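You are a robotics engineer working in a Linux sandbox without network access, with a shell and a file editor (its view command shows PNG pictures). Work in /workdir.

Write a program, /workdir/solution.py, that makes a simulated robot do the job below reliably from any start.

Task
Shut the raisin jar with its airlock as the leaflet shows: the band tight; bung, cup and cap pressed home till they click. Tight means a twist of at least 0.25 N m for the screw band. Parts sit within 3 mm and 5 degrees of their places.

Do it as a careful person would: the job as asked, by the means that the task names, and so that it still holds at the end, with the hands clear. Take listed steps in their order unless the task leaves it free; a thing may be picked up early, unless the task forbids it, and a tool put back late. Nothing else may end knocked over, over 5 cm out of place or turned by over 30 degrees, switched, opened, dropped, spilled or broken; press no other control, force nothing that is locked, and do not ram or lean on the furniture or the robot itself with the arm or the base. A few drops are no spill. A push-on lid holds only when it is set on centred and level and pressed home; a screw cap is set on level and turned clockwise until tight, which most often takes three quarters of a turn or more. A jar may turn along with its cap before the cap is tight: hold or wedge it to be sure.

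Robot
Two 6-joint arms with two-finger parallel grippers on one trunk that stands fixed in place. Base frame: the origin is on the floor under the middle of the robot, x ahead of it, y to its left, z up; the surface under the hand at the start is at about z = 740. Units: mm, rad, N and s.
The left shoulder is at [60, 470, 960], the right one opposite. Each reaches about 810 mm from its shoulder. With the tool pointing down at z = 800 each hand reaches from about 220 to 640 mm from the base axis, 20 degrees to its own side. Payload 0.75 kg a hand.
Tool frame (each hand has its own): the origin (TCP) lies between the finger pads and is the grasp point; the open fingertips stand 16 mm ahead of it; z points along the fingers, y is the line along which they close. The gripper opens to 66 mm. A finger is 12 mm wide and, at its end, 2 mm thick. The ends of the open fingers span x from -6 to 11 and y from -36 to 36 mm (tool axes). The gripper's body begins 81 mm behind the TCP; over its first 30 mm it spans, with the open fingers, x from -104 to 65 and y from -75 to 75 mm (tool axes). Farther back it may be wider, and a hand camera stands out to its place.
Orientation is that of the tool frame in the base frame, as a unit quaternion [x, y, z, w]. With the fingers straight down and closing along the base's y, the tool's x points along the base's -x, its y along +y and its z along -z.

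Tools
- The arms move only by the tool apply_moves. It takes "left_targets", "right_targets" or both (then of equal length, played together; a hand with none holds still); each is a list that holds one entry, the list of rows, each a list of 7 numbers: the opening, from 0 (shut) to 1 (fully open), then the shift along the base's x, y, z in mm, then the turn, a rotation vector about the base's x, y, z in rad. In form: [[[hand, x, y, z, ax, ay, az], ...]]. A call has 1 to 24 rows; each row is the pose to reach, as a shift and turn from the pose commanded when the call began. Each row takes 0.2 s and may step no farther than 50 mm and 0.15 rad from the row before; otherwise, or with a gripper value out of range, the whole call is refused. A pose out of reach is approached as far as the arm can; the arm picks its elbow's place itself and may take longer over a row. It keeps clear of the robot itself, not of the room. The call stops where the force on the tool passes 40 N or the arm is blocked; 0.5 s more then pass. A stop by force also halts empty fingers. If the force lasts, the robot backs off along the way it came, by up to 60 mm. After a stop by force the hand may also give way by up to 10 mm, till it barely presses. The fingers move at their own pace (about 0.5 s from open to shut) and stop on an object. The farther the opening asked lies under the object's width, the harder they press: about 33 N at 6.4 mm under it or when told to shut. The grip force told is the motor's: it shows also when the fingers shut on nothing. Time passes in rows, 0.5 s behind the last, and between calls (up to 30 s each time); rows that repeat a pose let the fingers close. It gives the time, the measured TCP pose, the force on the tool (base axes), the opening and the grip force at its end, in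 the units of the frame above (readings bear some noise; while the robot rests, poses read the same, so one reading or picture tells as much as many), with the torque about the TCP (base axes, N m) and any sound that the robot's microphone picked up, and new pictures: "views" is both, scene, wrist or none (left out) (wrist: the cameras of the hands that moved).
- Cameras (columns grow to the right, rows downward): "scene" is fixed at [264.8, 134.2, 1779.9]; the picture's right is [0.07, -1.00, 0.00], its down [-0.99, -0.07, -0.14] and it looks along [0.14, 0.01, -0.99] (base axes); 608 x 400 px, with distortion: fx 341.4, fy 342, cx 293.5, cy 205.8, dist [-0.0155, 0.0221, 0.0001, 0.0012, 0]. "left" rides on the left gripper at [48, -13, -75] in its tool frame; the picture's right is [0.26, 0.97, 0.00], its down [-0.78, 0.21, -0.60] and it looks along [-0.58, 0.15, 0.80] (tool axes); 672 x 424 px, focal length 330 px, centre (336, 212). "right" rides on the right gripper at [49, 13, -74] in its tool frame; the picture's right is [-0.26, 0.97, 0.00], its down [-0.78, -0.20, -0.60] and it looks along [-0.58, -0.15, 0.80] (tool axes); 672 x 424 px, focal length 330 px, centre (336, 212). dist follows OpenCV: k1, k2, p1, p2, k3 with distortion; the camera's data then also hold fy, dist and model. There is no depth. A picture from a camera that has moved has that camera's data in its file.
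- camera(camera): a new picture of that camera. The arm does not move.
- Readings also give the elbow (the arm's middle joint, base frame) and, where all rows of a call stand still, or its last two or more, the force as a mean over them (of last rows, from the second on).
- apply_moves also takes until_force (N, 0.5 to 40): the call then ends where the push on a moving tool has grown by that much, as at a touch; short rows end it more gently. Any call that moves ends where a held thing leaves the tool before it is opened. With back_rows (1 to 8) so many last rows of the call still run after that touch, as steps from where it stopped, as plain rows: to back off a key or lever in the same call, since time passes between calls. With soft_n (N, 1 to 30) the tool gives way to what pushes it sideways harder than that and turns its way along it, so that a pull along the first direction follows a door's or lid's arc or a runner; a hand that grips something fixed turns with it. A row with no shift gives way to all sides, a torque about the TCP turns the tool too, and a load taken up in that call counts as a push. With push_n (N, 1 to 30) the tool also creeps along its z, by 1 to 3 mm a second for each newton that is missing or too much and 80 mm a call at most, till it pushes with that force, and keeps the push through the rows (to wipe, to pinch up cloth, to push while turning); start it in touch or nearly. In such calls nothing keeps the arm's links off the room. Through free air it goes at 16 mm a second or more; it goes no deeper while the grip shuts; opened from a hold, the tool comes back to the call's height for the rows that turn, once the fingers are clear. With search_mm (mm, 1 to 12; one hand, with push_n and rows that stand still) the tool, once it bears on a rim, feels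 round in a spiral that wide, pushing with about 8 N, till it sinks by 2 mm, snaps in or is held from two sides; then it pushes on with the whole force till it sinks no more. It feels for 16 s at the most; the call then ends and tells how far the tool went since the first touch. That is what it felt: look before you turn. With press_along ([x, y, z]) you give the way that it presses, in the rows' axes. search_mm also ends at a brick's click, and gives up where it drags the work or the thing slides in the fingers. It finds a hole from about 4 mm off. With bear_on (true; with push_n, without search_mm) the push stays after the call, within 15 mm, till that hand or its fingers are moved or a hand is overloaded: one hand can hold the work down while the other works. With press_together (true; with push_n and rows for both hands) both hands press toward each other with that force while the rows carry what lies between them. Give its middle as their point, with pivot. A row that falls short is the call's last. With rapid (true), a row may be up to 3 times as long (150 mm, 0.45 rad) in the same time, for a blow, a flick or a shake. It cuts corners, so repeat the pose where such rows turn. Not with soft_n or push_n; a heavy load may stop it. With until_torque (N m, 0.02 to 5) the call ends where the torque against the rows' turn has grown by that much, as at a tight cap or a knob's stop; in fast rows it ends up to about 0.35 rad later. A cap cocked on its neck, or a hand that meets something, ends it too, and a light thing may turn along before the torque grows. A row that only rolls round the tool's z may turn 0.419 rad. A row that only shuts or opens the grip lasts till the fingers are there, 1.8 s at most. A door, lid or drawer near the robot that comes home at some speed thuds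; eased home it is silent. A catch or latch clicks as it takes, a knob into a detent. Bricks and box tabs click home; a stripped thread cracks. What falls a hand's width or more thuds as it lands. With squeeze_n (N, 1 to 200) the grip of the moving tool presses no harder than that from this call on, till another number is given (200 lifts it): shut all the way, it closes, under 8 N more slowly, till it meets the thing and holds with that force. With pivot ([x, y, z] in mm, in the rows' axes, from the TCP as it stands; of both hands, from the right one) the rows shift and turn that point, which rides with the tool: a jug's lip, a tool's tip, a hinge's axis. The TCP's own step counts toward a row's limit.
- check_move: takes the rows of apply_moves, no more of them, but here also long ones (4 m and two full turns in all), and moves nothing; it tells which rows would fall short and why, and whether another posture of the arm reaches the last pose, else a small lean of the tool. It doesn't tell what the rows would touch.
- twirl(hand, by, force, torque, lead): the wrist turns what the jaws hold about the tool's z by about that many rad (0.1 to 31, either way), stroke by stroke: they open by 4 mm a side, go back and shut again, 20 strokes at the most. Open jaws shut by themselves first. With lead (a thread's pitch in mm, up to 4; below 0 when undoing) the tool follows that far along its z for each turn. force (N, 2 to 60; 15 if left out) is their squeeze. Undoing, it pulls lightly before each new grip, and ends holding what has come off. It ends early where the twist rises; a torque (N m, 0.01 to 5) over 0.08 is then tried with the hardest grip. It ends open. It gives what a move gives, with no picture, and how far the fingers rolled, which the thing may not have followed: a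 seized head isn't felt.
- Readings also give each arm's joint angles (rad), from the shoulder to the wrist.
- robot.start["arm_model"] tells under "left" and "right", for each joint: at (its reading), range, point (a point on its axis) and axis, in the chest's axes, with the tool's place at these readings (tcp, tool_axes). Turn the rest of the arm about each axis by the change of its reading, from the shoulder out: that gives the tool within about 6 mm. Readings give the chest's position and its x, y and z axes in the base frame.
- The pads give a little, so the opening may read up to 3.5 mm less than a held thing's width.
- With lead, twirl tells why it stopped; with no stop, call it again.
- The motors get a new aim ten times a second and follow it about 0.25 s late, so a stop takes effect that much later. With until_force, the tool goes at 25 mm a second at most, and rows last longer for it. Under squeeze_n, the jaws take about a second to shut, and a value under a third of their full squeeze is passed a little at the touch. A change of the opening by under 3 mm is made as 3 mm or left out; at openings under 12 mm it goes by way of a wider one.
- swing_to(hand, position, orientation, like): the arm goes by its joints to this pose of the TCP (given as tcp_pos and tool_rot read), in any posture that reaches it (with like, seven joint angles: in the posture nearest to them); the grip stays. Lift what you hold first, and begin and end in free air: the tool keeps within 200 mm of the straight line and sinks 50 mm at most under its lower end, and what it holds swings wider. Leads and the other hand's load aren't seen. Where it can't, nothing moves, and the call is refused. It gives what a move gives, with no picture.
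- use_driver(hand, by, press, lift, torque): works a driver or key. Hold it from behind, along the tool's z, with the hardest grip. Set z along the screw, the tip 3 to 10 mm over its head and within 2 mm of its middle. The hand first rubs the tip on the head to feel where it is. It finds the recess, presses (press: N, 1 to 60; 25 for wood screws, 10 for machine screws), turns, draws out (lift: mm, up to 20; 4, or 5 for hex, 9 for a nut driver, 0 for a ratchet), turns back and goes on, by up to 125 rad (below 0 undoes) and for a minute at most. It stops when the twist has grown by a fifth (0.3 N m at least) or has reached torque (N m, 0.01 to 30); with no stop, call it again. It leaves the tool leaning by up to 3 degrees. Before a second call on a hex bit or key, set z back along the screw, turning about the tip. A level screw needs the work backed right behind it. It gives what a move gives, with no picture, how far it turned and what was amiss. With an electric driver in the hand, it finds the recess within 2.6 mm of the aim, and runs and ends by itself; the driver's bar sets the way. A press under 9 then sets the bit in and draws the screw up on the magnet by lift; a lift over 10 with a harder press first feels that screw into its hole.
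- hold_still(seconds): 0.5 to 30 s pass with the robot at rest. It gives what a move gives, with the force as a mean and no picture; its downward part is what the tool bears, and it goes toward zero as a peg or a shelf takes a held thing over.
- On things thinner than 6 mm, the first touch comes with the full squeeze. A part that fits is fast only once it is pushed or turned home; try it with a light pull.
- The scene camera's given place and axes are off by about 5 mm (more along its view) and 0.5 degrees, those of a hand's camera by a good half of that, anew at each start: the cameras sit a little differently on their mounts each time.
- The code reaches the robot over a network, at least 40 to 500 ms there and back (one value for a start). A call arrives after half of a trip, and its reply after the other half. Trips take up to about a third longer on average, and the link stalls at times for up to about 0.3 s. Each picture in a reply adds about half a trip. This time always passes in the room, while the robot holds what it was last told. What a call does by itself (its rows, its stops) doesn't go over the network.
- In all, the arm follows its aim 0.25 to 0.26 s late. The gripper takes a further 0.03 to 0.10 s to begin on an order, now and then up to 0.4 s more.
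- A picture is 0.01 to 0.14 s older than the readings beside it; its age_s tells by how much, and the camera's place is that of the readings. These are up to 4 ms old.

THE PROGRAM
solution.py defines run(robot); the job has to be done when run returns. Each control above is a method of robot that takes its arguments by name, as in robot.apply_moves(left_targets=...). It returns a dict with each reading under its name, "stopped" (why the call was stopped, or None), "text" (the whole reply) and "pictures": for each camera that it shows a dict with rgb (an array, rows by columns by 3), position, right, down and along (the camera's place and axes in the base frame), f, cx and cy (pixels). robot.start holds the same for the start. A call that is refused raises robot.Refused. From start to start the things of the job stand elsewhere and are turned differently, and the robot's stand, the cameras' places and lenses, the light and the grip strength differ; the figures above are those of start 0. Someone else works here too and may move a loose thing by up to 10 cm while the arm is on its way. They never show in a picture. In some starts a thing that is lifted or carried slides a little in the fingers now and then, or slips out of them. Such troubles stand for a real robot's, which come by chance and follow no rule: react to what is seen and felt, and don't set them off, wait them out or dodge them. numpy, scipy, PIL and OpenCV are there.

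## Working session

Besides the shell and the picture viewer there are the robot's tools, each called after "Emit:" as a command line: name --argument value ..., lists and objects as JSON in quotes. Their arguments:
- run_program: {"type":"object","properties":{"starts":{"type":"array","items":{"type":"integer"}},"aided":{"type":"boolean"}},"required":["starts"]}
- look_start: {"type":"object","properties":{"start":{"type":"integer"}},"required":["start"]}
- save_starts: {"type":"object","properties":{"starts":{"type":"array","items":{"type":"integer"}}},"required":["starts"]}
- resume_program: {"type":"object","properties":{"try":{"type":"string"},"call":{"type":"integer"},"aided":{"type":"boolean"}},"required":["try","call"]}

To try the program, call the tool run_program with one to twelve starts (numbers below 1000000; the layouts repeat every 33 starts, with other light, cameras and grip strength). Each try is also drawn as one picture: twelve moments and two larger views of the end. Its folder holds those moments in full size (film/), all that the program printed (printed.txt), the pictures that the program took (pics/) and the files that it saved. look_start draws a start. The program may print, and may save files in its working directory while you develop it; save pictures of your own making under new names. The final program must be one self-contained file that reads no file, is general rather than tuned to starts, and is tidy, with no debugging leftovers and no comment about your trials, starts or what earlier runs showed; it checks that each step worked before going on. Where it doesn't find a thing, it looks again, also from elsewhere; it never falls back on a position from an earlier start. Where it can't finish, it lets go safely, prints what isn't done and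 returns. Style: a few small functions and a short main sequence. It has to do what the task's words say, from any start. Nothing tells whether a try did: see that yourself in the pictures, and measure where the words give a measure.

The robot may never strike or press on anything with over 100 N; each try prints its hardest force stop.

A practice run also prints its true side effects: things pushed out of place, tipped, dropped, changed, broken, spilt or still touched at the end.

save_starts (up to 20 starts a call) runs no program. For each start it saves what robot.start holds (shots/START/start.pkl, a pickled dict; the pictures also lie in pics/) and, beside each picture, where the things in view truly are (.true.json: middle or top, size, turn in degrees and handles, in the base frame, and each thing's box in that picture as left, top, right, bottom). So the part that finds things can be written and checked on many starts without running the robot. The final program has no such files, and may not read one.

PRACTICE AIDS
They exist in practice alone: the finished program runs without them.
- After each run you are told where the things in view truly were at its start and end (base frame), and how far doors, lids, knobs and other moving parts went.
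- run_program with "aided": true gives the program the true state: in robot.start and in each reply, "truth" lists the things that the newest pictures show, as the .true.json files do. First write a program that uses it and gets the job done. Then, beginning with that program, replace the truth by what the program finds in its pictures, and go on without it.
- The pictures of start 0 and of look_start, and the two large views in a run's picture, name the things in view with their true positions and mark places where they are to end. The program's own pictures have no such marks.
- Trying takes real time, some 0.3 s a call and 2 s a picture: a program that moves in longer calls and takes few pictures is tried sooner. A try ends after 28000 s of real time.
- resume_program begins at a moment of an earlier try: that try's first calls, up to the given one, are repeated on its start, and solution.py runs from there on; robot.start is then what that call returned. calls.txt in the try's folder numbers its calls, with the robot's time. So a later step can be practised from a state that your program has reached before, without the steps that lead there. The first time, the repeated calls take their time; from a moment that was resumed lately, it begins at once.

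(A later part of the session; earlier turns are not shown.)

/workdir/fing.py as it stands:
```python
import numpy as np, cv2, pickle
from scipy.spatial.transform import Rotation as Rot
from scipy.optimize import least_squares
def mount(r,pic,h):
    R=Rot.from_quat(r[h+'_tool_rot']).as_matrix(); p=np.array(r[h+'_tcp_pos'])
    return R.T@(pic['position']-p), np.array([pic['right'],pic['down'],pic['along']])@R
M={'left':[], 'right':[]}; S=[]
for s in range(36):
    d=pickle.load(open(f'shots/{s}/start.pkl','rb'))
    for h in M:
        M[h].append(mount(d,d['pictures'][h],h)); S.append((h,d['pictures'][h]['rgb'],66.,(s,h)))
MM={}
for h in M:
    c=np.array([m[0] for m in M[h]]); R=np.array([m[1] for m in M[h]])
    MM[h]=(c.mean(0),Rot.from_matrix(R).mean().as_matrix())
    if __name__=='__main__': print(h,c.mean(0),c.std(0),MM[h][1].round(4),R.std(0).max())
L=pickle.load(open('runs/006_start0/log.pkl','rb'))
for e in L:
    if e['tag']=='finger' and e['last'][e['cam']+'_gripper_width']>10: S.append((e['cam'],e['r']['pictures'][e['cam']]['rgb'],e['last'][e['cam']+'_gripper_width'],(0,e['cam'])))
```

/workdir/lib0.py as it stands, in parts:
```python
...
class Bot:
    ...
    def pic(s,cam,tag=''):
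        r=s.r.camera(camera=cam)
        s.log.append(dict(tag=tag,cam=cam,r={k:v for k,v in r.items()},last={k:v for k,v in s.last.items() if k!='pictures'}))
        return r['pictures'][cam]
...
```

View /workdir/tmp/s.png

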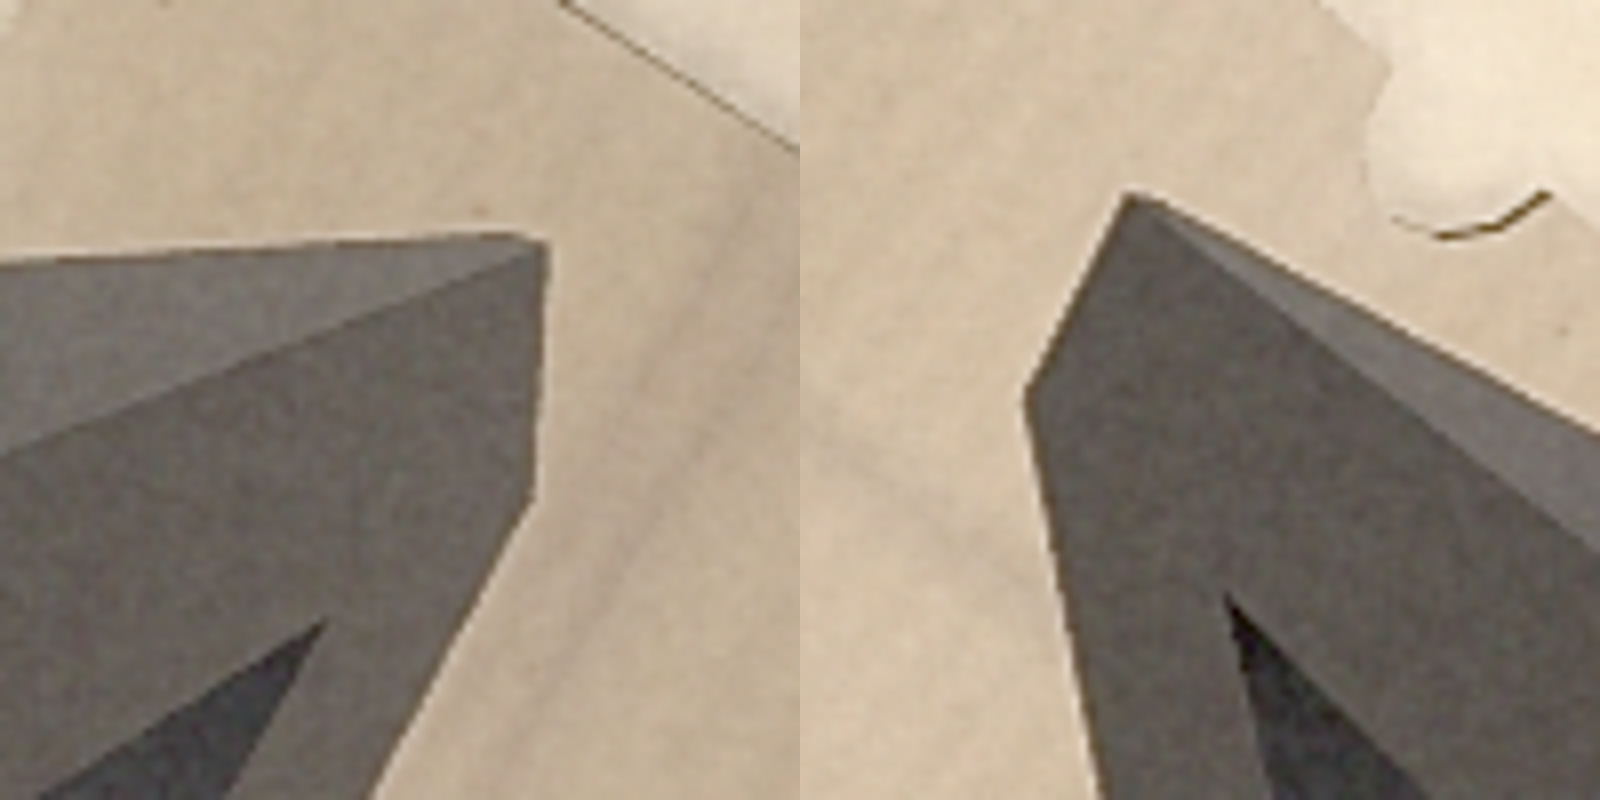

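```bash
cd /workdir; cat > fing2.py <<'EOF'
from fing import *
f=329.6
def proj(P,c,R):
    q=(P-c)@R.T; return q[...,:2]/q[...,2:]*f+[335.5,211.5]
def segs(g):
    A=np.array([g[0],g[9],g[1]]);B=np.array([g[2],g[9],g[3]]);C=np.array([g[4],g[10],-40]);D=np.array([g[0],g[5],g[1]]);E=np.array([g[6],g[7],-20])
    return [(A,B,.2,.8,8),(B,C,.04,.95,30),(D,E,.05,.6,16)]
def pts(g,w,c,R):
    U=[];N=[]
    for sg in (-1,1):
        for k,(a,b,t0,t1,n) in enumerate(segs(g)):
            t=np.linspace(t0,t1,n)[:,None]; P=a+(b-a)*t; P2=P+(b-a)*.01
            m=np.array([1,sg,1]);o=np.array([0,sg*w/2,0])
            u=proj(P*m+o,c,R);d=proj(P2*m+o,c,R)-u; d/=np.linalg.norm(d,axis=1)[:,None]
            U.append(u);N.append(np.c_[-d[:,1],d[:,0]]*(1 if k<2 else -1)*sg)
    return np.vstack(U),np.vstack(N)
def search(img,U,N,k):
    o=np.arange(-k,k+.1,.5); P=(U[:,None]+N[:,None]*o[:,None]).astype(np.float32)
    v=cv2.remap(img,P[...,0],P[...,1],cv2.INTER_LINEAR,borderMode=cv2.BORDER_REPLICATE)
    d=v[:,2:]-v[:,:-2]; i=np.clip(d.argmax(1),1,d.shape[1]-2); r=np.arange(len(U))
    a,b,c=d[r,i-1],d[r,i],d[r,i+1]
    off=o[1:-1][i]+.5*np.clip((a-c)/(2*(a-2*b+c)-1e-9),-1,1)
    return U+N*off[:,None],(b>6)&(U[:,1]<418)&(U[:,0]>5)&(U[:,0]<667)
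G=[cv2.GaussianBlur(s[1].astype(np.float32).mean(2),(0,0),.7) for s in S]
keys=sorted({s[3] for s in S}); ki=[keys.index(s[3]) for s in S]
g=np.array([6,16,-2,16,-12,1.5,14,25,0,0,0.]); off=np.zeros((len(keys),6))
def cam(i,off):
    c,R=MM[S[i][0]]; o=off[ki[i]]; return c+o[:3],R@Rot.from_rotvec(o[3:]/100).as_matrix()
for it,k in enumerate((22,14,8,4,3,2)):
    obs=[search(G[i],*pts(g,S[i][2],*cam(i,off)),k) for i in range(len(S))]
    def res1(i,g,off):
        U,N=pts(g,S[i][2],*cam(i,off)); return ((obs[i][0]-U)*N).sum(1)*obs[i][1]
    def res(x):
        g=x[:11];off=x[11:].reshape(-1,6)
        return np.concatenate([res1(i,g,off) for i in range(len(S))]+[(off*[.1,.1,.1,1,1,1]).ravel(),off.mean(0)*100,[g[8]]])
    from scipy.sparse import lil_matrix
    x=np.r_[g,off.ravel()]; n=len(pts(g,66,*cam(0,off))[0]); m=len(res(x)); J=lil_matrix((m,len(x)))
    for i in range(len(S)): J[i*n:(i+1)*n,:11]=1; J[i*n:(i+1)*n,11+6*ki[i]:17+6*ki[i]]=1
    for j in range(off.size): J[len(S)*n+j,11+j]=1; J[len(S)*n+off.size+j%6,11+j]=1
    J[-1,8]=1
    r=least_squares(res,x,jac_sparsity=J,loss='cauchy',f_scale=max(.4,k/4),max_nfev=15,x_scale='jac')
    g=r.x[:11];off=r.x[11:].reshape(-1,6); print(k,g.round(2),np.median(abs(r.fun[:len(S)*n])),off.std(0).round(2))
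print(off[:8].round(2))
im=S[0][1].copy(); U,N=pts(g,66,*cam(0,off))
for u,nn in zip(U,N): cv2.line(im,tuple(np.round(u).astype(int)),tuple(np.round(u+4*nn).astype(int)),(255,0,0))
cv2.imwrite('tmp/s.png',im[...,::-1])
EOF
time python3 fing2.py
```

```text
22 [  6.4   16.78  -2.16  14.59 -12.19   2.64  13.71  23.1    0.     0.03
   0.42] 1.4294678189663075 [1.12 0.73 1.84 1.04 1.23 0.62]
14 [  6.75  16.6   -2.35  13.09 -14.05   2.56  13.51  21.66   0.    -0.11
   1.56] 0.8835360104289477 [1.44 0.95 3.13 1.08 1.33 0.6 ]
8 [  6.95  15.78  -2.4   13.94 -15.56   2.74  13.92  19.48   0.    -0.13
   2.4 ] 0.5840049952743602 [1.5  1.06 3.38 1.07 1.31 0.6 ]
4 [  7.12  15.48  -2.37  14.12 -16.4    2.22  14.28  18.62   0.    -0.11
   2.71] 0.4033540614071009 [1.52 1.12 3.43 1.05 1.27 0.59]
3 [  7.31  14.94  -2.38  14.53 -16.95   2.01  14.52  17.72   0.    -0.1
   2.99] 0.2977192521588521 [1.55 1.18 3.45 1.04 1.23 0.6 ]
2 [  7.38  14.78  -2.39  14.55 -17.28   1.84  14.66  17.25   0.    -0.12
   3.14] 0.242676823216954 [1.57 1.22 3.44 1.03 1.18 0.6 ]
[[-0.41  1.02 -2.58 -0.03  1.08  0.35]
 [ 0.61 -0.44 -7.28  0.19  0.15 -0.1 ]
 [ 2.28 -1.06 -6.63 -1.68 -0.39 -0.74]
 [ 0.73 -1.81 -1.4   0.19 -0.01 -0.09]
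 [-1.26  2.3  -0.53  1.38  2.84  0.47]
 [ 1.96  0.95 -4.62  1.69 -0.4   0.89]
 [-0.78  0.65 -0.   -0.65  1.83 -0.23]
 [-5.   -0.43  1.31  0.83 -1.5  -0.17]]
real	2m6.271s
user	2m6.265s
sys	0m0.180s
```

View /workdir/tmp/s.png

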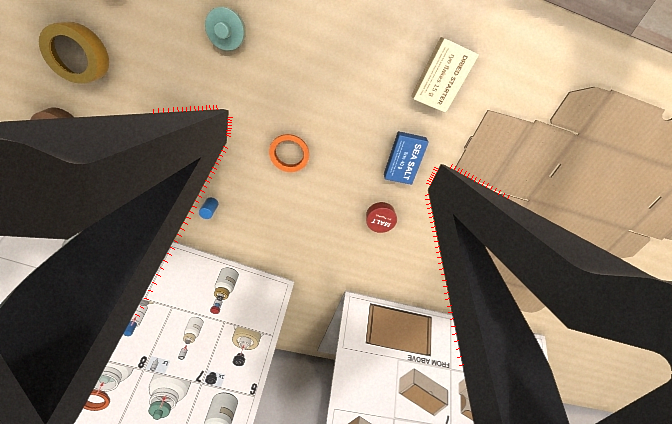

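```bash
cd /workdir; python3 - <<'EOF'
s=open('fing2.py').read()
a=s.index('for it,k in enumerate'); b=s.index('print(off[:8]')
new='''for it,k in enumerate((22,16,12,8,8,6,4,4,3,3,2,2,2)):
    obs=[search(G[i],*pts(g,S[i][2],*cam(i,off)),k) for i in range(len(S))]
    def res1(i,g,off):
        U,N=pts(g,S[i][2],*cam(i,off)); return ((obs[i][0]-U)*N).sum(1)*obs[i][1]
    for _ in range(2):
        n=11+off.size; H=np.zeros((n,n)); v=np.zeros(n); allr=[]
        for i in range(len(S)):
            r=res1(i,g,off); allr.append(r); w=1/(1+(r/max(.3,k/5))**2); idx=list(range(11))+list(range(11+6*ki[i],17+6*ki[i])); J=[]
            for j in idx:
                x=np.r_[g,off.ravel()]; x[j]+=1e-3; J.append((res1(i,x[:11],x[11:].reshape(-1,6))-r)/1e-3)
            J=np.array(J).T; H[np.ix_(idx,idx)]+=J.T@(J*w[:,None]); v[idx]+=J.T@(w*r)
        P=np.r_[np.zeros(11),np.tile([.1,.1,.1,2,2,2],len(keys))]**2*4; x=np.r_[g,off.ravel()]
        H+=np.diag(P+1e-6); v+=P*x
        for j in range(6):
            a=np.zeros(n); a[11+j::6]=100/len(keys); H+=np.outer(a,a); v+=a*(a@x)
        x=x-np.linalg.solve(H,v); g=x[:11];off=x[11:].reshape(-1,6)
    print(k,g.round(2),np.median(np.abs(allr)).round(3),off.std(0).round(2))
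print(np.median(allr,0).round(1)); print(off[0::2].mean(0),off[1::2].mean(0))
'''
open('fing2.py','w').write(s[:a]+new+s[b:])
EOF
time python3 fing2.py
```

```text
22 [  7.53  16.86  -2.03  16.16 -21.39   3.04  15.48  16.92   0.     0.09
   5.15] 0.72 [2.09 1.6  3.74 0.38 0.24 0.37]
16 [ 7.810e+00  1.609e+01 -1.790e+00  1.614e+01 -2.156e+01  2.940e+00
  1.532e+01  1.792e+01  0.000e+00  1.000e-02  5.380e+00] 0.173 [2.15 1.74 3.72 0.26 0.15 0.4 ]
12 [ 7.890e+00  1.593e+01 -1.730e+00  1.598e+01 -2.155e+01  2.850e+00
  1.534e+01  1.783e+01  0.000e+00 -2.000e-02  5.410e+00] 0.153 [2.15 1.9  3.76 0.24 0.14 0.4 ]
8 [ 7.900e+00  1.588e+01 -1.720e+00  1.594e+01 -2.153e+01  2.820e+00
  1.536e+01  1.776e+01  0.000e+00 -2.000e-02  5.400e+00] 0.145 [2.15 1.93 3.81 0.22 0.12 0.38]
8 [ 7.900e+00  1.589e+01 -1.720e+00  1.594e+01 -2.153e+01  2.790e+00
  1.536e+01  1.773e+01  0.000e+00 -2.000e-02  5.400e+00] 0.14 [2.16 1.93 3.82 0.22 0.12 0.37]
6 [ 7.900e+00  1.589e+01 -1.730e+00  1.596e+01 -2.155e+01  2.760e+00
  1.535e+01  1.774e+01  0.000e+00 -2.000e-02  5.400e+00] 0.139 [2.16 1.94 3.85 0.22 0.12 0.34]
4 [  7.89  15.93  -1.75  15.98 -21.61   2.71  15.34  17.69   0.    -0.03
   5.41] 0.142 [2.17 1.95 3.98 0.21 0.1  0.27]
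4 [ 7.610e+00  1.666e+01 -2.050e+00  1.671e+01 -2.216e+01  2.660e+00
  1.522e+01  1.792e+01  0.000e+00 -2.000e-02  5.490e+00] 0.132 [2.94 3.14 7.25 0.21 0.11 0.24]
3 [ 7.470e+00  1.701e+01 -2.190e+00  1.707e+01 -2.240e+01  2.640e+00
  1.516e+01  1.801e+01  0.000e+00 -1.000e-02  5.510e+00] 0.102 [3.39 3.32 8.46 0.2  0.11 0.22]
3 [ 7.470e+00  1.701e+01 -2.200e+00  1.707e+01 -2.240e+01  2.640e+00
  1.516e+01  1.804e+01  0.000e+00 -1.000e-02  5.510e+00] 0.102 [3.38 3.32 8.46 0.2  0.11 0.23]
2 [ 7.470e+00  1.700e+01 -2.190e+00  1.706e+01 -2.237e+01  2.640e+00
  1.516e+01  1.800e+01  0.000e+00 -1.000e-02  5.490e+00] 0.104 [3.37 3.3  8.42 0.19 0.09 0.21]
2 [ 7.470e+00  1.699e+01 -2.190e+00  1.705e+01 -2.236e+01  2.640e+00
  1.517e+01  1.799e+01  0.000e+00 -2.000e-02  5.500e+00] 0.104 [3.37 3.3  8.4  0.19 0.09 0.21]
2 [ 7.480e+00  1.699e+01 -2.190e+00  1.705e+01 -2.236e+01  2.620e+00
  1.517e+01  1.798e+01  0.000e+00 -2.000e-02  5.490e+00] 0.103 [3.36 3.29 8.38 0.19 0.09 0.21]
[-0.  -0.  -0.  -0.  -0.1 -0.   0.  -0.  -0.  -0.  -0.  -0.  -0.  -0.1
 -0.  -0.  -0.  -0.  -0.  -0.  -0.  -0.  -0.  -0.  -0.  -0.   0.   0.
 -0.  -0.  -0.  -0.  -0.  -0.  -0.  -0.  -0.   0.  -0.  -0.  -0.  -0.
  0.  -0.  -0.  -0.  -0.  -0.   0.  -0.   0.  -0.   0.   0.   0.   0.
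  0.   0.   0.   0.   0.   0.   0.   0.   0.   0.   0.   0.   0.   0.
  0.   0.   0.   0.   0.   0.   0.   0.   0.   0.   0.   0.   0.   0.
  0.   0.   0.  -0.  -0.  -0.   0.  -0.   0.  -0.   0.  -0.  -0.   0.
  0.  -0.  -0.   0.  -0.   0.  -0.  -0.   0.  -0. ]
[ 0.64024057 -0.44911897 -2.39274889  0.06945224 -0.00934823  0.03444549] [-0.64024055  0.53270716  2.39274894 -0.0100757   0.00935035  0.01340258]
[[ -1.18   0.83  -1.29   0.1   -0.32   0.23]
 [  0.65  -0.04  -5.51  -0.06  -0.17  -0.08]
 [  2.49  -3.21  -3.86  -0.03  -0.07   0.03]
 [  0.87  -1.49   0.73  -0.11  -0.09   0.1 ]
 [  3.18  -2.9  -16.68   0.08  -0.04   0.03]
 [  2.16   3.12  -1.64   0.03  -0.04   0.04]
 [ -1.81  -0.34   1.38   0.12   0.19  -0.02]
 [ -3.78   0.23   4.35   0.26   0.07  -0.3 ]]
real	0m9.466s
user	0m9.445s
sys	0m0.180s
```

```bash
cd /workdir; cat > vis.py <<'EOF'
import numpy as np, cv2
from scipy.spatial.transform import Rotation as Rot
UP=np.array([0.,0,1])
def unit(v): v=np.asarray(v,float); return v/np.linalg.norm(v,axis=-1,keepdims=True)
SHAPE={
 'weight':[(0,21,0,11),(0,8,11,23.5)],
 'seal':[(19,22,0,6),(19,27,6,9.5)],
 'disc':[(8,17.5,0,6),(8,27,6,9),(8.5,12.5,9,21)],
 'band':[(28,31,0,18),(20,31,18,21)],
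 'bung':[(4,8,0,11),(5,12.5,11,19)],
 'bell':[(0,10,0,30)],
 'cap':[(0,19.5,0,12)],
 'block':[(4.5,24,0,20)],
 'cup':[(0,4,0,12),(0,6,12,20),(0,16,26,48),(0,16,48,76)],
 'jar':[(0,40,0,88),(23,26.5,98,118)],
}
NAME={'weight':'stoneware weight','seal':'jar seal','disc':'lid disc','band':'screw band','bung':'bored bung','bell':'airlock bell','cap':'vent cap','block':'airlock block','cup':'airlock cup','jar':'raisin jar'}
FINGER=np.array([[7.5,0,16],[-2.2,0,16],[-22.2,5.5,-41],[7.5,2.6,16],[15.2,18,-21],[34,5.5,-41],[34,30,-41],[-22,30,-41],[10,8,-55]])
class View:
    def __init__(s,pic,shift=np.zeros(3)):
        s.rgb=pic['rgb']; s.R=np.array([pic['right'],pic['down'],pic['along']]); s.c=np.array(pic['position'])+shift
        u,_,vt=np.linalg.svd(s.R); s.R=u@vt
        s.f=pic['f']; s.mid=np.array([pic['cx'],pic['cy']])-.5
        s.log=cv2.GaussianBlur(np.log(s.rgb.astype(np.float32)+20),(0,0),.8)
        gx=cv2.Sobel(s.log,-1,1,0,scale=1/8); gy=cv2.Sobel(s.log,-1,0,1,scale=1/8)
        s.J=cv2.GaussianBlur(np.dstack([(gx*gx-gy*gy).sum(2),(2*gx*gy).sum(2)]),(0,0),.8)
        s.free=np.zeros(s.rgb.shape[:2],np.uint8); s.free[4:-4,4:-4]=1; s.solids=[]
    def project(s,P):
        q=(P-s.c)@s.R.T; return q[...,:2]/np.maximum(q[...,2:],1)*s.f+s.mid
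    def ray(s,u): u=np.asarray(u,float); return unit(np.concatenate([(u-s.mid)/s.f,np.ones(u.shape[:-1]+(1,))],-1)@s.R)
    def hide_fingers(s,p,R,w):
        for sg in (1,-1):
            P=(FINGER+[0,w/2,0])*[1,sg,1]
            for idx in ([0,1,2,3,4,5,7],[2,4,5,6,7,8]):
                hull=cv2.convexHull(np.int32(s.project(P[idx]@R.T+p)))
                cv2.fillConvexPoly(s.free,hull,0); cv2.polylines(s.free,[hull],True,0,7)
    def at(s,img,u):
        u=np.rint(u).astype(int); return img[np.clip(u[...,1],0,img.shape[0]-1),np.clip(u[...,0],0,img.shape[1]-1)]
def hidden(P,c,shape,pos,axis,grow=-.15):
    """which points the tubes hide from c"""
    z0=(c-pos)@axis; dz=(P-c)@axis; dz=np.where(abs(dz)<1e-6,1e-6,dz)
    a=c-pos-z0*axis; d=P-c-dz[:,None]*axis
    near=-(d@a)/np.maximum((d*d).sum(1),1e-9); out=np.zeros(len(P),bool)
    rad=lambda t:np.linalg.norm(a+d*t[:,None],axis=1)
    for ri,ro,lo,hi in shape:
        t0,t1=np.sort([(lo-grow-z0)/dz,(hi+grow-z0)/dz],0); t0=np.maximum(t0,0); t1=np.minimum(t1,1)
        out|=(t0<t1)&(rad(np.clip(near,t0,t1))<ro+grow)&(np.maximum(rad(t0),rad(t1))>ri-grow)
    return out
def outline(v,shape,pos,axis,gap=1.6,ids=False):
    """visible edge points of a round part and their tangents"""
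    e1=v.c-pos; e1=e1-(e1@axis)*axis; dist=np.linalg.norm(e1); e1/=dist; e2=np.cross(axis,e1); P=[];T=[];I=[]
    for k,(ri,ro,lo,hi) in enumerate(shape):
        for j,(r,z) in enumerate(((ro,hi),(ro,lo),(ri,hi))):
            if r>0:
                a=np.linspace(0,2*np.pi,int(6.3*r/gap),endpoint=False)[:,None]
                P.append(pos+z*axis+r*(np.cos(a)*e1+np.sin(a)*e2)); T.append(np.cos(a)*e2-np.sin(a)*e1); I+=[k*10+j]*len(a)
        if dist>ro*1.2:
            z=np.arange(lo+gap,hi-gap/2,gap*1.5)[:,None]; c=ro/dist
            for sg in (1,-1):
                P.append(pos+z*axis+ro*(c*e1+sg*np.sqrt(1-c*c)*e2)); T.append(np.tile(axis,(len(z),1))); I+=[k*10+3]*len(z)
    P=np.vstack(P);T=np.vstack(T);I=np.array(I)
    keep=~hidden(P,v.c,shape,pos,axis)&(v.at(v.free,v.project(P))>0)
    for o in v.solids: keep&=~hidden(P,v.c,*o,grow=1.)
    return (P[keep],T[keep],I[keep]) if ids else (P[keep],T[keep])
def normals(v,P,T):
    u=v.project(P); t=unit(v.project(P+.05*T)-u); return u,np.c_[-t[:,1],t[:,0]]
def strength(v,u,n):
    j=v.at(v.J,u); e=np.sqrt(np.maximum(j[...,0]*(n[:,0]**2-n[:,1]**2)+j[...,1]*2*n[:,0]*n[:,1],0))
    return e/(e+.03)*v.at(v.free,u)
def slide(v,P,T,reach,depth):
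    """the shift that lays the points best on edges"""
    u,n=normals(v,P,T); mid=P.mean(0); ray=unit(mid-v.c); px=np.linalg.norm(mid-v.c)/v.f
    k=int(reach/px/2); g=np.stack(np.meshgrid(*[np.arange(-k,k+1)*2]*2),-1).reshape(-1,1,2); best=(-1,None)
    for dz in np.arange(-int(depth/(8*px)),int(depth/(8*px))+1)*8*px:
        sc=strength(v,v.project(P+dz*ray)+g,n).mean(1); i=sc.argmax()
        if sc[i]>best[0]:
            m=mid+dz*ray; best=(sc[i],v.c+v.ray(v.project(m)+g[i,0])*np.linalg.norm(m-v.c)-mid)
    return best[1]
def nearest_edge(v,u,n,k):
    o=np.arange(-2*k-1,2*k+1.1,.5); G=(u[:,None]+n[:,None]*o[:,None]).astype(np.float32)
    c=cv2.remap(v.log,G[...,0],G[...,1],cv2.INTER_LINEAR,borderMode=cv2.BORDER_REPLICATE)
    e=np.linalg.norm(c[:,2:]-c[:,:-2],axis=2); o=o[1:-1]
    a,b,c=e[:,:-2],e[:,1:-1],e[:,2:]; o=o[1:-1]
    i=(((b>=a)&(b>=c))*b/(b+.05)*np.exp(-.5*(o/k)**2)).argmax(1); r=np.arange(len(u)); a,b,c=a[r,i],b[r,i],c[r,i]
    return o[i]+.25*np.clip((a-c)/(a-2*b+c-1e-9),-1,1), b*b/(b*b+.03**2)
def fit(v,shape,pos,axis=UP,reach=15,depth=12,lean=.05,ret=False):
    pos=np.array(pos,float); ax0=axis=unit(axis); P,T=outline(v,shape,pos,axis,2.5)
    if len(P)<15: return None
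    if reach: pos=pos+slide(v,P,T,reach,depth)
    for k in (4,3,2.5,2,2,1.5,1.5,1.2,1.2):
        P,T=outline(v,shape,pos,axis)
        if len(P)<15: return None
        u,n=normals(v,P,T); d,w=nearest_edge(v,u,n,k); mid=P.mean(0)
        dP=[np.tile(e,(len(P),1)) for e in np.eye(3)]+[np.cross(e,P-mid) for e in np.eye(3)]
        J=np.array([((v.project(P+1e-3*m)-u)*n).sum(1)*1e3 for m in dP]).T
        W=np.diag([1e-3]*3+[1/lean**2]*3); x0=np.r_[0,0,0,np.cross(axis,ax0)]; x=np.zeros(6)
        for _ in range(4):
            ww=w/(1+((d-J@x)/(k/2.5))**2)**2
            H=J.T@(J*ww[:,None])+W; x=np.linalg.solve(H,J.T@(ww*d)+W@x0)
        R=Rot.from_rotvec(x[3:]); pos=mid+x[:3]+R.apply(pos-mid); axis=R.apply(axis)
    return pos,axis,ww.mean(),len(P)
def draw(v,fits,scale=3,crop=True,size=None):
    im=cv2.resize(v.rgb,None,fx=scale,fy=scale,interpolation=cv2.INTER_CUBIC); U=[]
    for shape,pos,axis in fits:
        P,T=outline(v,shape,pos,axis,2.2); u=(v.project(P)+.5)*scale-.5; U.append(u)
        for q in u: cv2.circle(im,tuple(np.int32(q*16)),16,(255,0,255),-1,cv2.LINE_AA,4)
    if crop and len(np.vstack(U)):
        U=np.vstack(U); c=(U.min(0)+U.max(0))/2; h=max(np.ptp(U,axis=0))/2*1.15+20
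        im=cv2.getRectSubPix(im,(int(2*h),int(2*h)),tuple(map(float,c)))
    if size: im=cv2.resize(im,(size,size),interpolation=cv2.INTER_AREA)
    return im[::-1,::-1]
def grid(ims,out,cols=4):
    h=max(i.shape[0] for i in ims); w=max(i.shape[1] for i in ims); W=np.zeros((h*((len(ims)+cols-1)//cols),w*cols,3),np.uint8)
    for k,i in enumerate(ims): W[k//cols*h:k//cols*h+i.shape[0],k%cols*w:k%cols*w+i.shape[1]]=i
    cv2.imwrite(out,W[...,::-1])
def finger_edges(p,R,w):
    P=[];T=[]
    for sg in (1,-1):
        F=((FINGER+[0,w/2,0])*[1,sg,1])@R.T+p
        for a,b,t in ((0,1,np.linspace(.2,.8,10)),(1,2,np.linspace(.04,.9,30)),(3,4,np.linspace(.05,.6,20))):
            P.append(F[a]+(F[b]-F[a])*t[:,None]); T.append(np.tile(unit(F[b]-F[a]),(len(t),1)))
    return np.vstack(P),np.vstack(T)
def mount_shift(v,p,R,w):
    """how far the camera sits from its given place, in tool axes"""
    P,T=finger_edges(p,R,w); s=slide(v,P,T,9,9)
    for k in (4,3,2,2,1.5,1.2,1.2):
        u,n=normals(v,P+s,T); d,w=nearest_edge(v,u,n,k); w=w*v.at(v.free,u)
        J=np.array([((v.project(P+s+1e-3*m)-u)*n).sum(1)*1e3 for m in np.eye(3)]).T; x=np.zeros(3)
        for _ in range(4):
            ww=w/(1+((d-J@x)/(k/2.5))**2)**2; x=np.linalg.solve(J.T@(J*ww[:,None]),J.T@(ww*d))
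        s=s+x
    return -R.T@s,ww.mean()
EOF
cat > t1.py <<'EOF'
from vis import *; import pickle,time
A={'left':[],'right':[]}
for s in range(36):
    d=pickle.load(open(f'shots/{s}/start.pkl','rb'))
    for h in A:
        p=np.array(d[h+'_tcp_pos']);R=Rot.from_quat(d[h+'_tool_rot']).as_matrix(); v=View(d['pictures'][h])
        sh,q=mount_shift(v,p,R,66); A[h].append(np.r_[sh,q])
for h in A: a=np.array(A[h]); print(h,a.mean(0).round(2),a.std(0).round(2),np.sort(a[:,3])[:6].round(2),abs(a).max(0).round(1))
L=pickle.load(open('runs/005_start0/log.pkl','rb')); ims=[]
inv={b:a for a,b in NAME.items()}
T={t['name']:t for t in L[0]['r']['truth']}
for e in L:
    h=e['cam']; pic=e['r']['pictures'][h]; p=np.array(e['last'][h+'_tcp_pos']);R=Rot.from_quat(e['last'][h+'_tool_rot']).as_matrix()
    t0=time.time(); v=View(pic); sh,q=mount_shift(v,p,R,66); v=View(pic,R@sh); v.hide_fingers(p,R,66)
    t={t['name']:t for t in e['r']['truth']}[e['tag']]; n=inv[e['tag']]; c=np.array([*t['centre'][:2],740.]); ax=UP
    if n=='cup': ax=np.array([-np.cos(.87),np.sin(.87),0]); c=np.array(t['centre'])-38*ax
    r=fit(v,SHAPE[n],c,ax,20,20,.1)
    print(n,h,'mount',(R.T@(pic['position']-p)).round(1),sh.round(1),round(q,2),'dpos',(r[0]-c).round(1),'ax',np.degrees(r[1]-ax).round(1),round(r[2],2),r[3],round(time.time()-t0,2))
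    ims.append(draw(v,[(SHAPE[n],*r[:2])],size=330))
grid(ims,'tmp/s.png',6)
EOF
python3 t1.py
```

```text
left [-0.57  0.86 -0.14  0.64] [2.59 1.87 3.01 0.09] [0.44 0.49 0.52 0.53 0.55 0.55] [5.1 5.6 6.1 0.8]
right [-0.62  0.54  1.55  0.63] [2.13 2.23 3.33 0.14] [0.29 0.42 0.43 0.47 0.49 0.51] [ 5.   5.7 10.   0.9]
disc left mount [ 48.5 -13.  -74.3] [-0.9  1.2 -2.5] 0.69 dpos [ 2.9 -0.1 -2.3] ax [-2.6  0.1 -0.1] 0.39 290 0.39
disc left mount [ 48.8 -12.5 -74.8] [-1.2  0.1 -1.7] 0.58 dpos [-4.9 -6.3 -3.4] ax [-0.4 -2.2 -0. ] 0.45 251 0.36
bung left mount [ 48.7 -12.4 -74.6] [-1.2  0.6 -2.1] 0.72 dpos [1.1 1.2 2. ] ax [-1.9 -1.2 -0. ] 0.61 105 0.16
bung left mount [ 48.5 -12.7 -74.8] [-0.8  1.1 -1.8] 0.68 dpos [-5.8 -0.2 -0.2] ax [-2.3 -1.  -0.1] 0.49 118 0.18
weight left mount [ 48.6 -12.4 -74.3] [-1.   0.6 -2.4] 0.75 dpos [ 2.7 -0.6 -2.9] ax [-0.8 -1.8 -0. ] 0.45 179 0.22
weight left mount [ 48.4 -12.4 -74.7] [-0.7  0.8 -2. ] 0.64 dpos [-2.9 -5.3 -2.5] ax [-1.9 -2.  -0.1] 0.36 174 0.26
seal left mount [ 48.5 -12.2 -74. ] [-0.9  0.5 -2.6] 0.7 dpos [ 1.9 -0.7 -1.3] ax [-1.1 -1.8 -0. ] 0.54 268 0.4
seal left mount [ 48.2 -12.6 -74.9] [-0.5  0.8 -1.7] 0.75 dpos [  1.9 -11.   -7.8] ax [ 1.9  0.7 -0. ] 0.29 295 0.42
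jar left mount [ 48.4 -12.4 -74.5] [-1.   0.7 -2.3] 0.7 dpos [ 4.4 -1.2 -9.9] ax [-1.   0.1 -0. ] 0.28 437 0.34
jar left mount [ 48.3 -12.6 -74.4] [-0.7  0.8 -2.2] 0.7 dpos [ -1.7   0.2 -12.4] ax [-0.3 -0.4 -0. ] 0.23 295 0.31
jar left mount [ 48.6 -12.3 -74.9] [-1.2  0.5 -1.8] 0.68 dpos [  3.9 -11.8  -2.8] ax [-0.7  0.2 -0. ] 0.22 338 0.37
cap right mount [ 49.2  12.8 -73.3] [-0.5 -0.1 -8.9] 0.81 dpos [2.  1.4 0.8] ax [ 0.4  1.  -0. ] 0.65 117 0.15
cap right mount [ 48.4  13.1 -75.1] [ 0.7 -1.  -7.1] 0.69 dpos [-0.2  3.6 -0.8] ax [-0.3  0.2 -0. ] 0.68 121 0.22
band right mount [ 48.9  13.  -75. ] [ 0.1 -0.5 -7. ] 0.79 dpos [ 2.8  1.4 -4. ] ax [-0.5  0.4 -0. ] 0.33 345 0.47
band right mount [ 48.6  13.2 -75.1] [ 0.3 -0.7 -7. ] 0.76 dpos [ 1.7  3.9 -1.5] ax [-0.1  0.7 -0. ] 0.28 369 0.5
block right mount [ 48.9  13.5 -74.7] [ 0.1 -0.9 -7.2] 0.84 dpos [ 1.4  1.1 -0.4] ax [-0.7  0.6 -0. ] 0.69 168 0.19
cup right mount [ 48.5  13.3 -74.7] [ 0.4 -0.9 -7.2] 0.75 dpos [ 6.6  5.9 -3.7] ax [ 0.2  0.1 -2.1] 0.24 212 0.23
```

View /workdir/tmp/s.png

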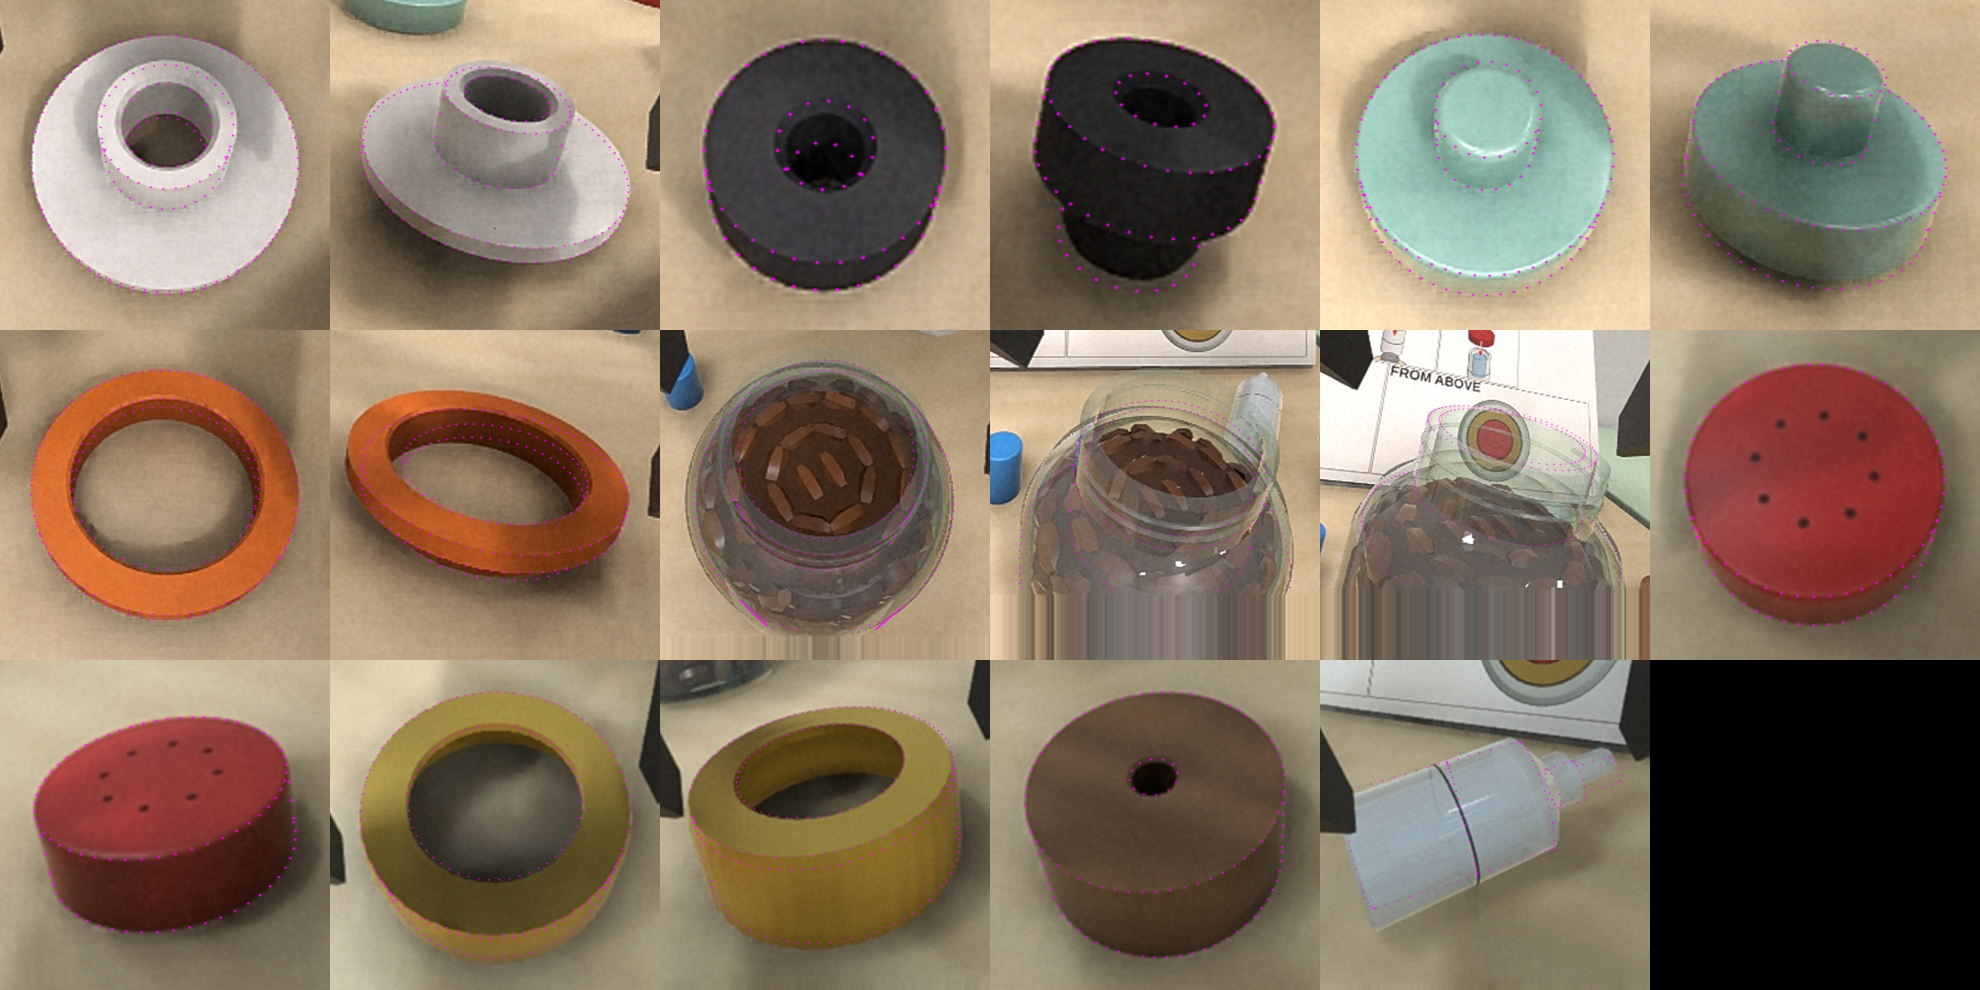

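```bash
cd /workdir; cat > kin.py <<'EOF'
import numpy as np
from scipy.spatial.transform import Rotation as Rot
SHOULDER={'left':np.array([60.,470,960]),'right':np.array([60.,-470,960])}
UPPER,FORE,HAND=np.hypot(60,300),300.,200.
def rz(a): c,s=np.cos(a),np.sin(a); return np.array([[c,-s,0],[s,c,0],[0,0,1]])
def ry(a): c,s=np.cos(a),np.sin(a); return np.array([[c,0,s],[0,1,0],[-s,0,c]])
def fk(side,q):
    F=rz(q[0])@ry(q[1]+q[2]); R=F@rz(q[3])@ry(q[4])@rz(q[5])
    return SHOULDER[side]+UPPER*(rz(q[0])@ry(q[1]))[:,2]+FORE*F[:,2]+HAND*R[:,2],R
def ik(side,p,R):
    w=p-HAND*R[:,2]-SHOULDER[side]; c=(w@w-UPPER**2-FORE**2)/(2*UPPER*FORE)
    bend=np.arccos(np.clip(c,-1,1)); az=np.arctan2(w[1],w[0])
    lift=np.arctan2(np.hypot(w[0],w[1]),w[2])-np.arctan2(FORE*np.sin(bend),UPPER+FORE*np.cos(bend))
    M=(rz(az)@ry(lift+bend)).T@R; s=1 if M[0,2]>=0 else -1
    return np.array([az,lift,bend,np.arctan2(s*M[1,2],s*M[0,2]),s*np.arccos(np.clip(M[2,2],-1,1)),np.arctan2(s*M[2,1],-s*M[2,0])])
def tool_rot(az,tilt=0,roll=0): return rz(az)@ry(np.pi-tilt)@rz(roll)
def azim(h,p): d=np.asarray(p)[:2]-SHOULDER[h][:2]; return np.arctan2(d[1],d[0])
class Arm:
    def __init__(s,robot,side):
        s.robot=robot; s.side=side; s.opening=1.; s.note(robot.start)
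    def note(s,r):
        s.r=r; s.pos=np.array(r[s.side+'_tcp_pos']); s.rot=Rot.from_quat(r[s.side+'_tool_rot']).as_matrix(); s.width=r[s.side+'_gripper_width']; return r
    def rows(s,rows,**k):
        return s.note(s.robot.apply_moves(**{s.side+'_targets':[[[float(s.opening),*map(float,r)] for r in rows]]},**k))
    def through(s,poses,step=40.,**k):
        pts=[(s.pos,s.rot)]
        for p,R in poses:
            p0,R0=pts[-1]; rv=Rot.from_matrix(R@R0.T).as_rotvec(); n=int(max(np.linalg.norm(p-p0)/step,np.linalg.norm(rv)/.13))+1
            pts+=[(p0+(p-p0)*i/n,Rot.from_rotvec(rv*i/n).as_matrix()@R0) for i in range(1,n+1)]
        for i in range(0,len(pts)-1,24):
            p0,R0=pts[i]; r=s.rows([[*(p-p0),*Rot.from_matrix(R@R0.T).as_rotvec()] for p,R in pts[i+1:i+25]],**k)
            if r['stopped']: print('stopped',r['stopped']); break
        return r
    def settle(s,p,R,way=(0,0,-1),tries=3,tol=.8,log=None):
        q=ik(s.side,p,R); sg=np.where(ik(s.side,p+8*np.array(way),R)-q>-1e-4,1,-1)
        back=np.array([.014,.025,.025,.02,.02,.02])*sg
        for _ in range(tries):
            pre=fk(s.side,q-back); mid=fk(s.side,q-back*.4)
            s.through([pre,pre,mid,(p,R)])
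            e=p-s.pos
            if log is not None: log.append(np.r_[e,np.degrees(Rot.from_matrix(R@s.rot.T).as_rotvec())])
            if np.linalg.norm(e)<tol: break
if __name__=='__main__':
    import pickle
    for e in pickle.load(open('runs/005_start0/log.pkl','rb'))[::3]:
        h=e['cam']; j=np.array(e['last'][h+'_joint angles'])[[0,1,3,4,5,6]]*([-1,1,1,-1,1,-1] if h=='left' else 1)+[0,.1974,-.1974,0,0,0]
        p=np.array(e['last'][h+'_tcp_pos']);R=Rot.from_quat(e['last'][h+'_tool_rot']).as_matrix()
        print((fk(h,j)[0]-p).round(1),(ik(h,p,R)-j).round(3),j.round(2))
EOF
python3 kin.py
cat > ex4.py <<'EOF'
import pickle
NAME={'weight':'stoneware weight','seal':'jar seal','disc':'lid disc','band':'screw band','bung':'bored bung','bell':'airlock bell','cap':'vent cap','cup':'airlock cup','jar':'raisin jar'}
def run(robot):
    A={h:Arm(robot,h) for h in SHOULDER}; LOG=[]
    T={t['name']:t for t in robot.start['truth']}
    def pic(a,tag):
        r=robot.camera(camera=a.side); LOG.append(dict(tag=tag,cam=a.side,r=r,last={k:v for k,v in a.r.items() if k!='pictures'}))
    def park(a):
        sg=1 if a.side=='left' else -1
        a.through([(np.r_[a.pos[:2],max(a.pos[2],960)],a.rot),(np.array([300,sg*560,1040.]),tool_rot(sg*.3,.3))])
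    for a in A.values(): park(a)
    LOG.append(dict(tag='scene',cam='scene',r=robot.camera(camera='scene')))
    jar=np.array(T['raisin jar']['centre'])
    for h,a in A.items():
        for n,full in NAME.items():
            c=np.array([*T[full]['centre'][:2],T[full]['foot_top_z'][1]])
            if (c[1]>0)!=(h=='left'): continue
            if n!='jar' and np.linalg.norm((c-jar)[:2])<135: continue
            views=[(0,30,0)] if n!='jar' else [(0,30,0),(0,60,.5),(.25,45,-.4),(.45,40,0)]
            for tilt,dz,daz in views:
                az=azim(h,c)+daz
                while True:
                    R=tool_rot(az,tilt); p=c-R[:,2]*dz; top=np.r_[p[:2],max(p[2],905)]
                    if min(ik(h,p,R)[2],ik(h,top,R)[2])>.42 or tilt>.6: break
                    tilt+=.05
                if tilt>.6: continue
                a.through([(np.r_[a.pos[:2],max(a.pos[2],905)],a.rot),(top,R),(p+[0,0,10],R)])
                log=[]; a.settle(p,R,log=log,tries=4)
                print(h,n,round(tilt,2),' | '.join(str(l[:3].round(1)) for l in log),log[-1][3:].round(1)); pic(a,n)
                if n=='jar' and dz>50:
                    p0=a.pos.copy(); a.through([(a.pos-[0,0,25],a.rot)],step=4); print('   descent',(a.pos-p0).round(1),a.r[h+'_force']); pic(a,n)
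        park(a)
    pickle.dump(LOG,open('log.pkl','wb'))
EOF
sed '/^if __name__/,$d' kin.py | cat - ex4.py > solution.py
```

```text
[ 0.3 -0.4 -0.4] [ 0.    -0.003  0.003 -0.001 -0.001 -0.002] [-0.96  0.64  1.76  0.    0.74  0.  ]
[ 0.1 -0.1 -0.9] [-0.    -0.003  0.002 -0.006 -0.001  0.006] [-1.08  0.67  1.93  0.01 -0.06 -0.01]
[ 0.6  0.6 -0.7] [-0.001 -0.002  0.001 -0.001  0.001 -0.002] [-0.52  0.93  1.25  0.    0.96 -0.01]
[ 0.6 -0.5 -0.8] [ 0.    -0.003  0.003 -0.     0.    -0.002] [-0.7   0.71  1.29  0.    0.64  0.  ]
[-0.2  0.3 -0.5] [-0.    -0.002  0.002 -0.01  -0.002  0.012] [ 1.02  0.84  1.59 -0.01  0.1   0.02]
[ 0.4  0.1 -0.3] [ 0.001 -0.002  0.002 -0.001 -0.     0.   ] [ 0.69  1.15  0.8   0.    0.89 -0.  ]
```

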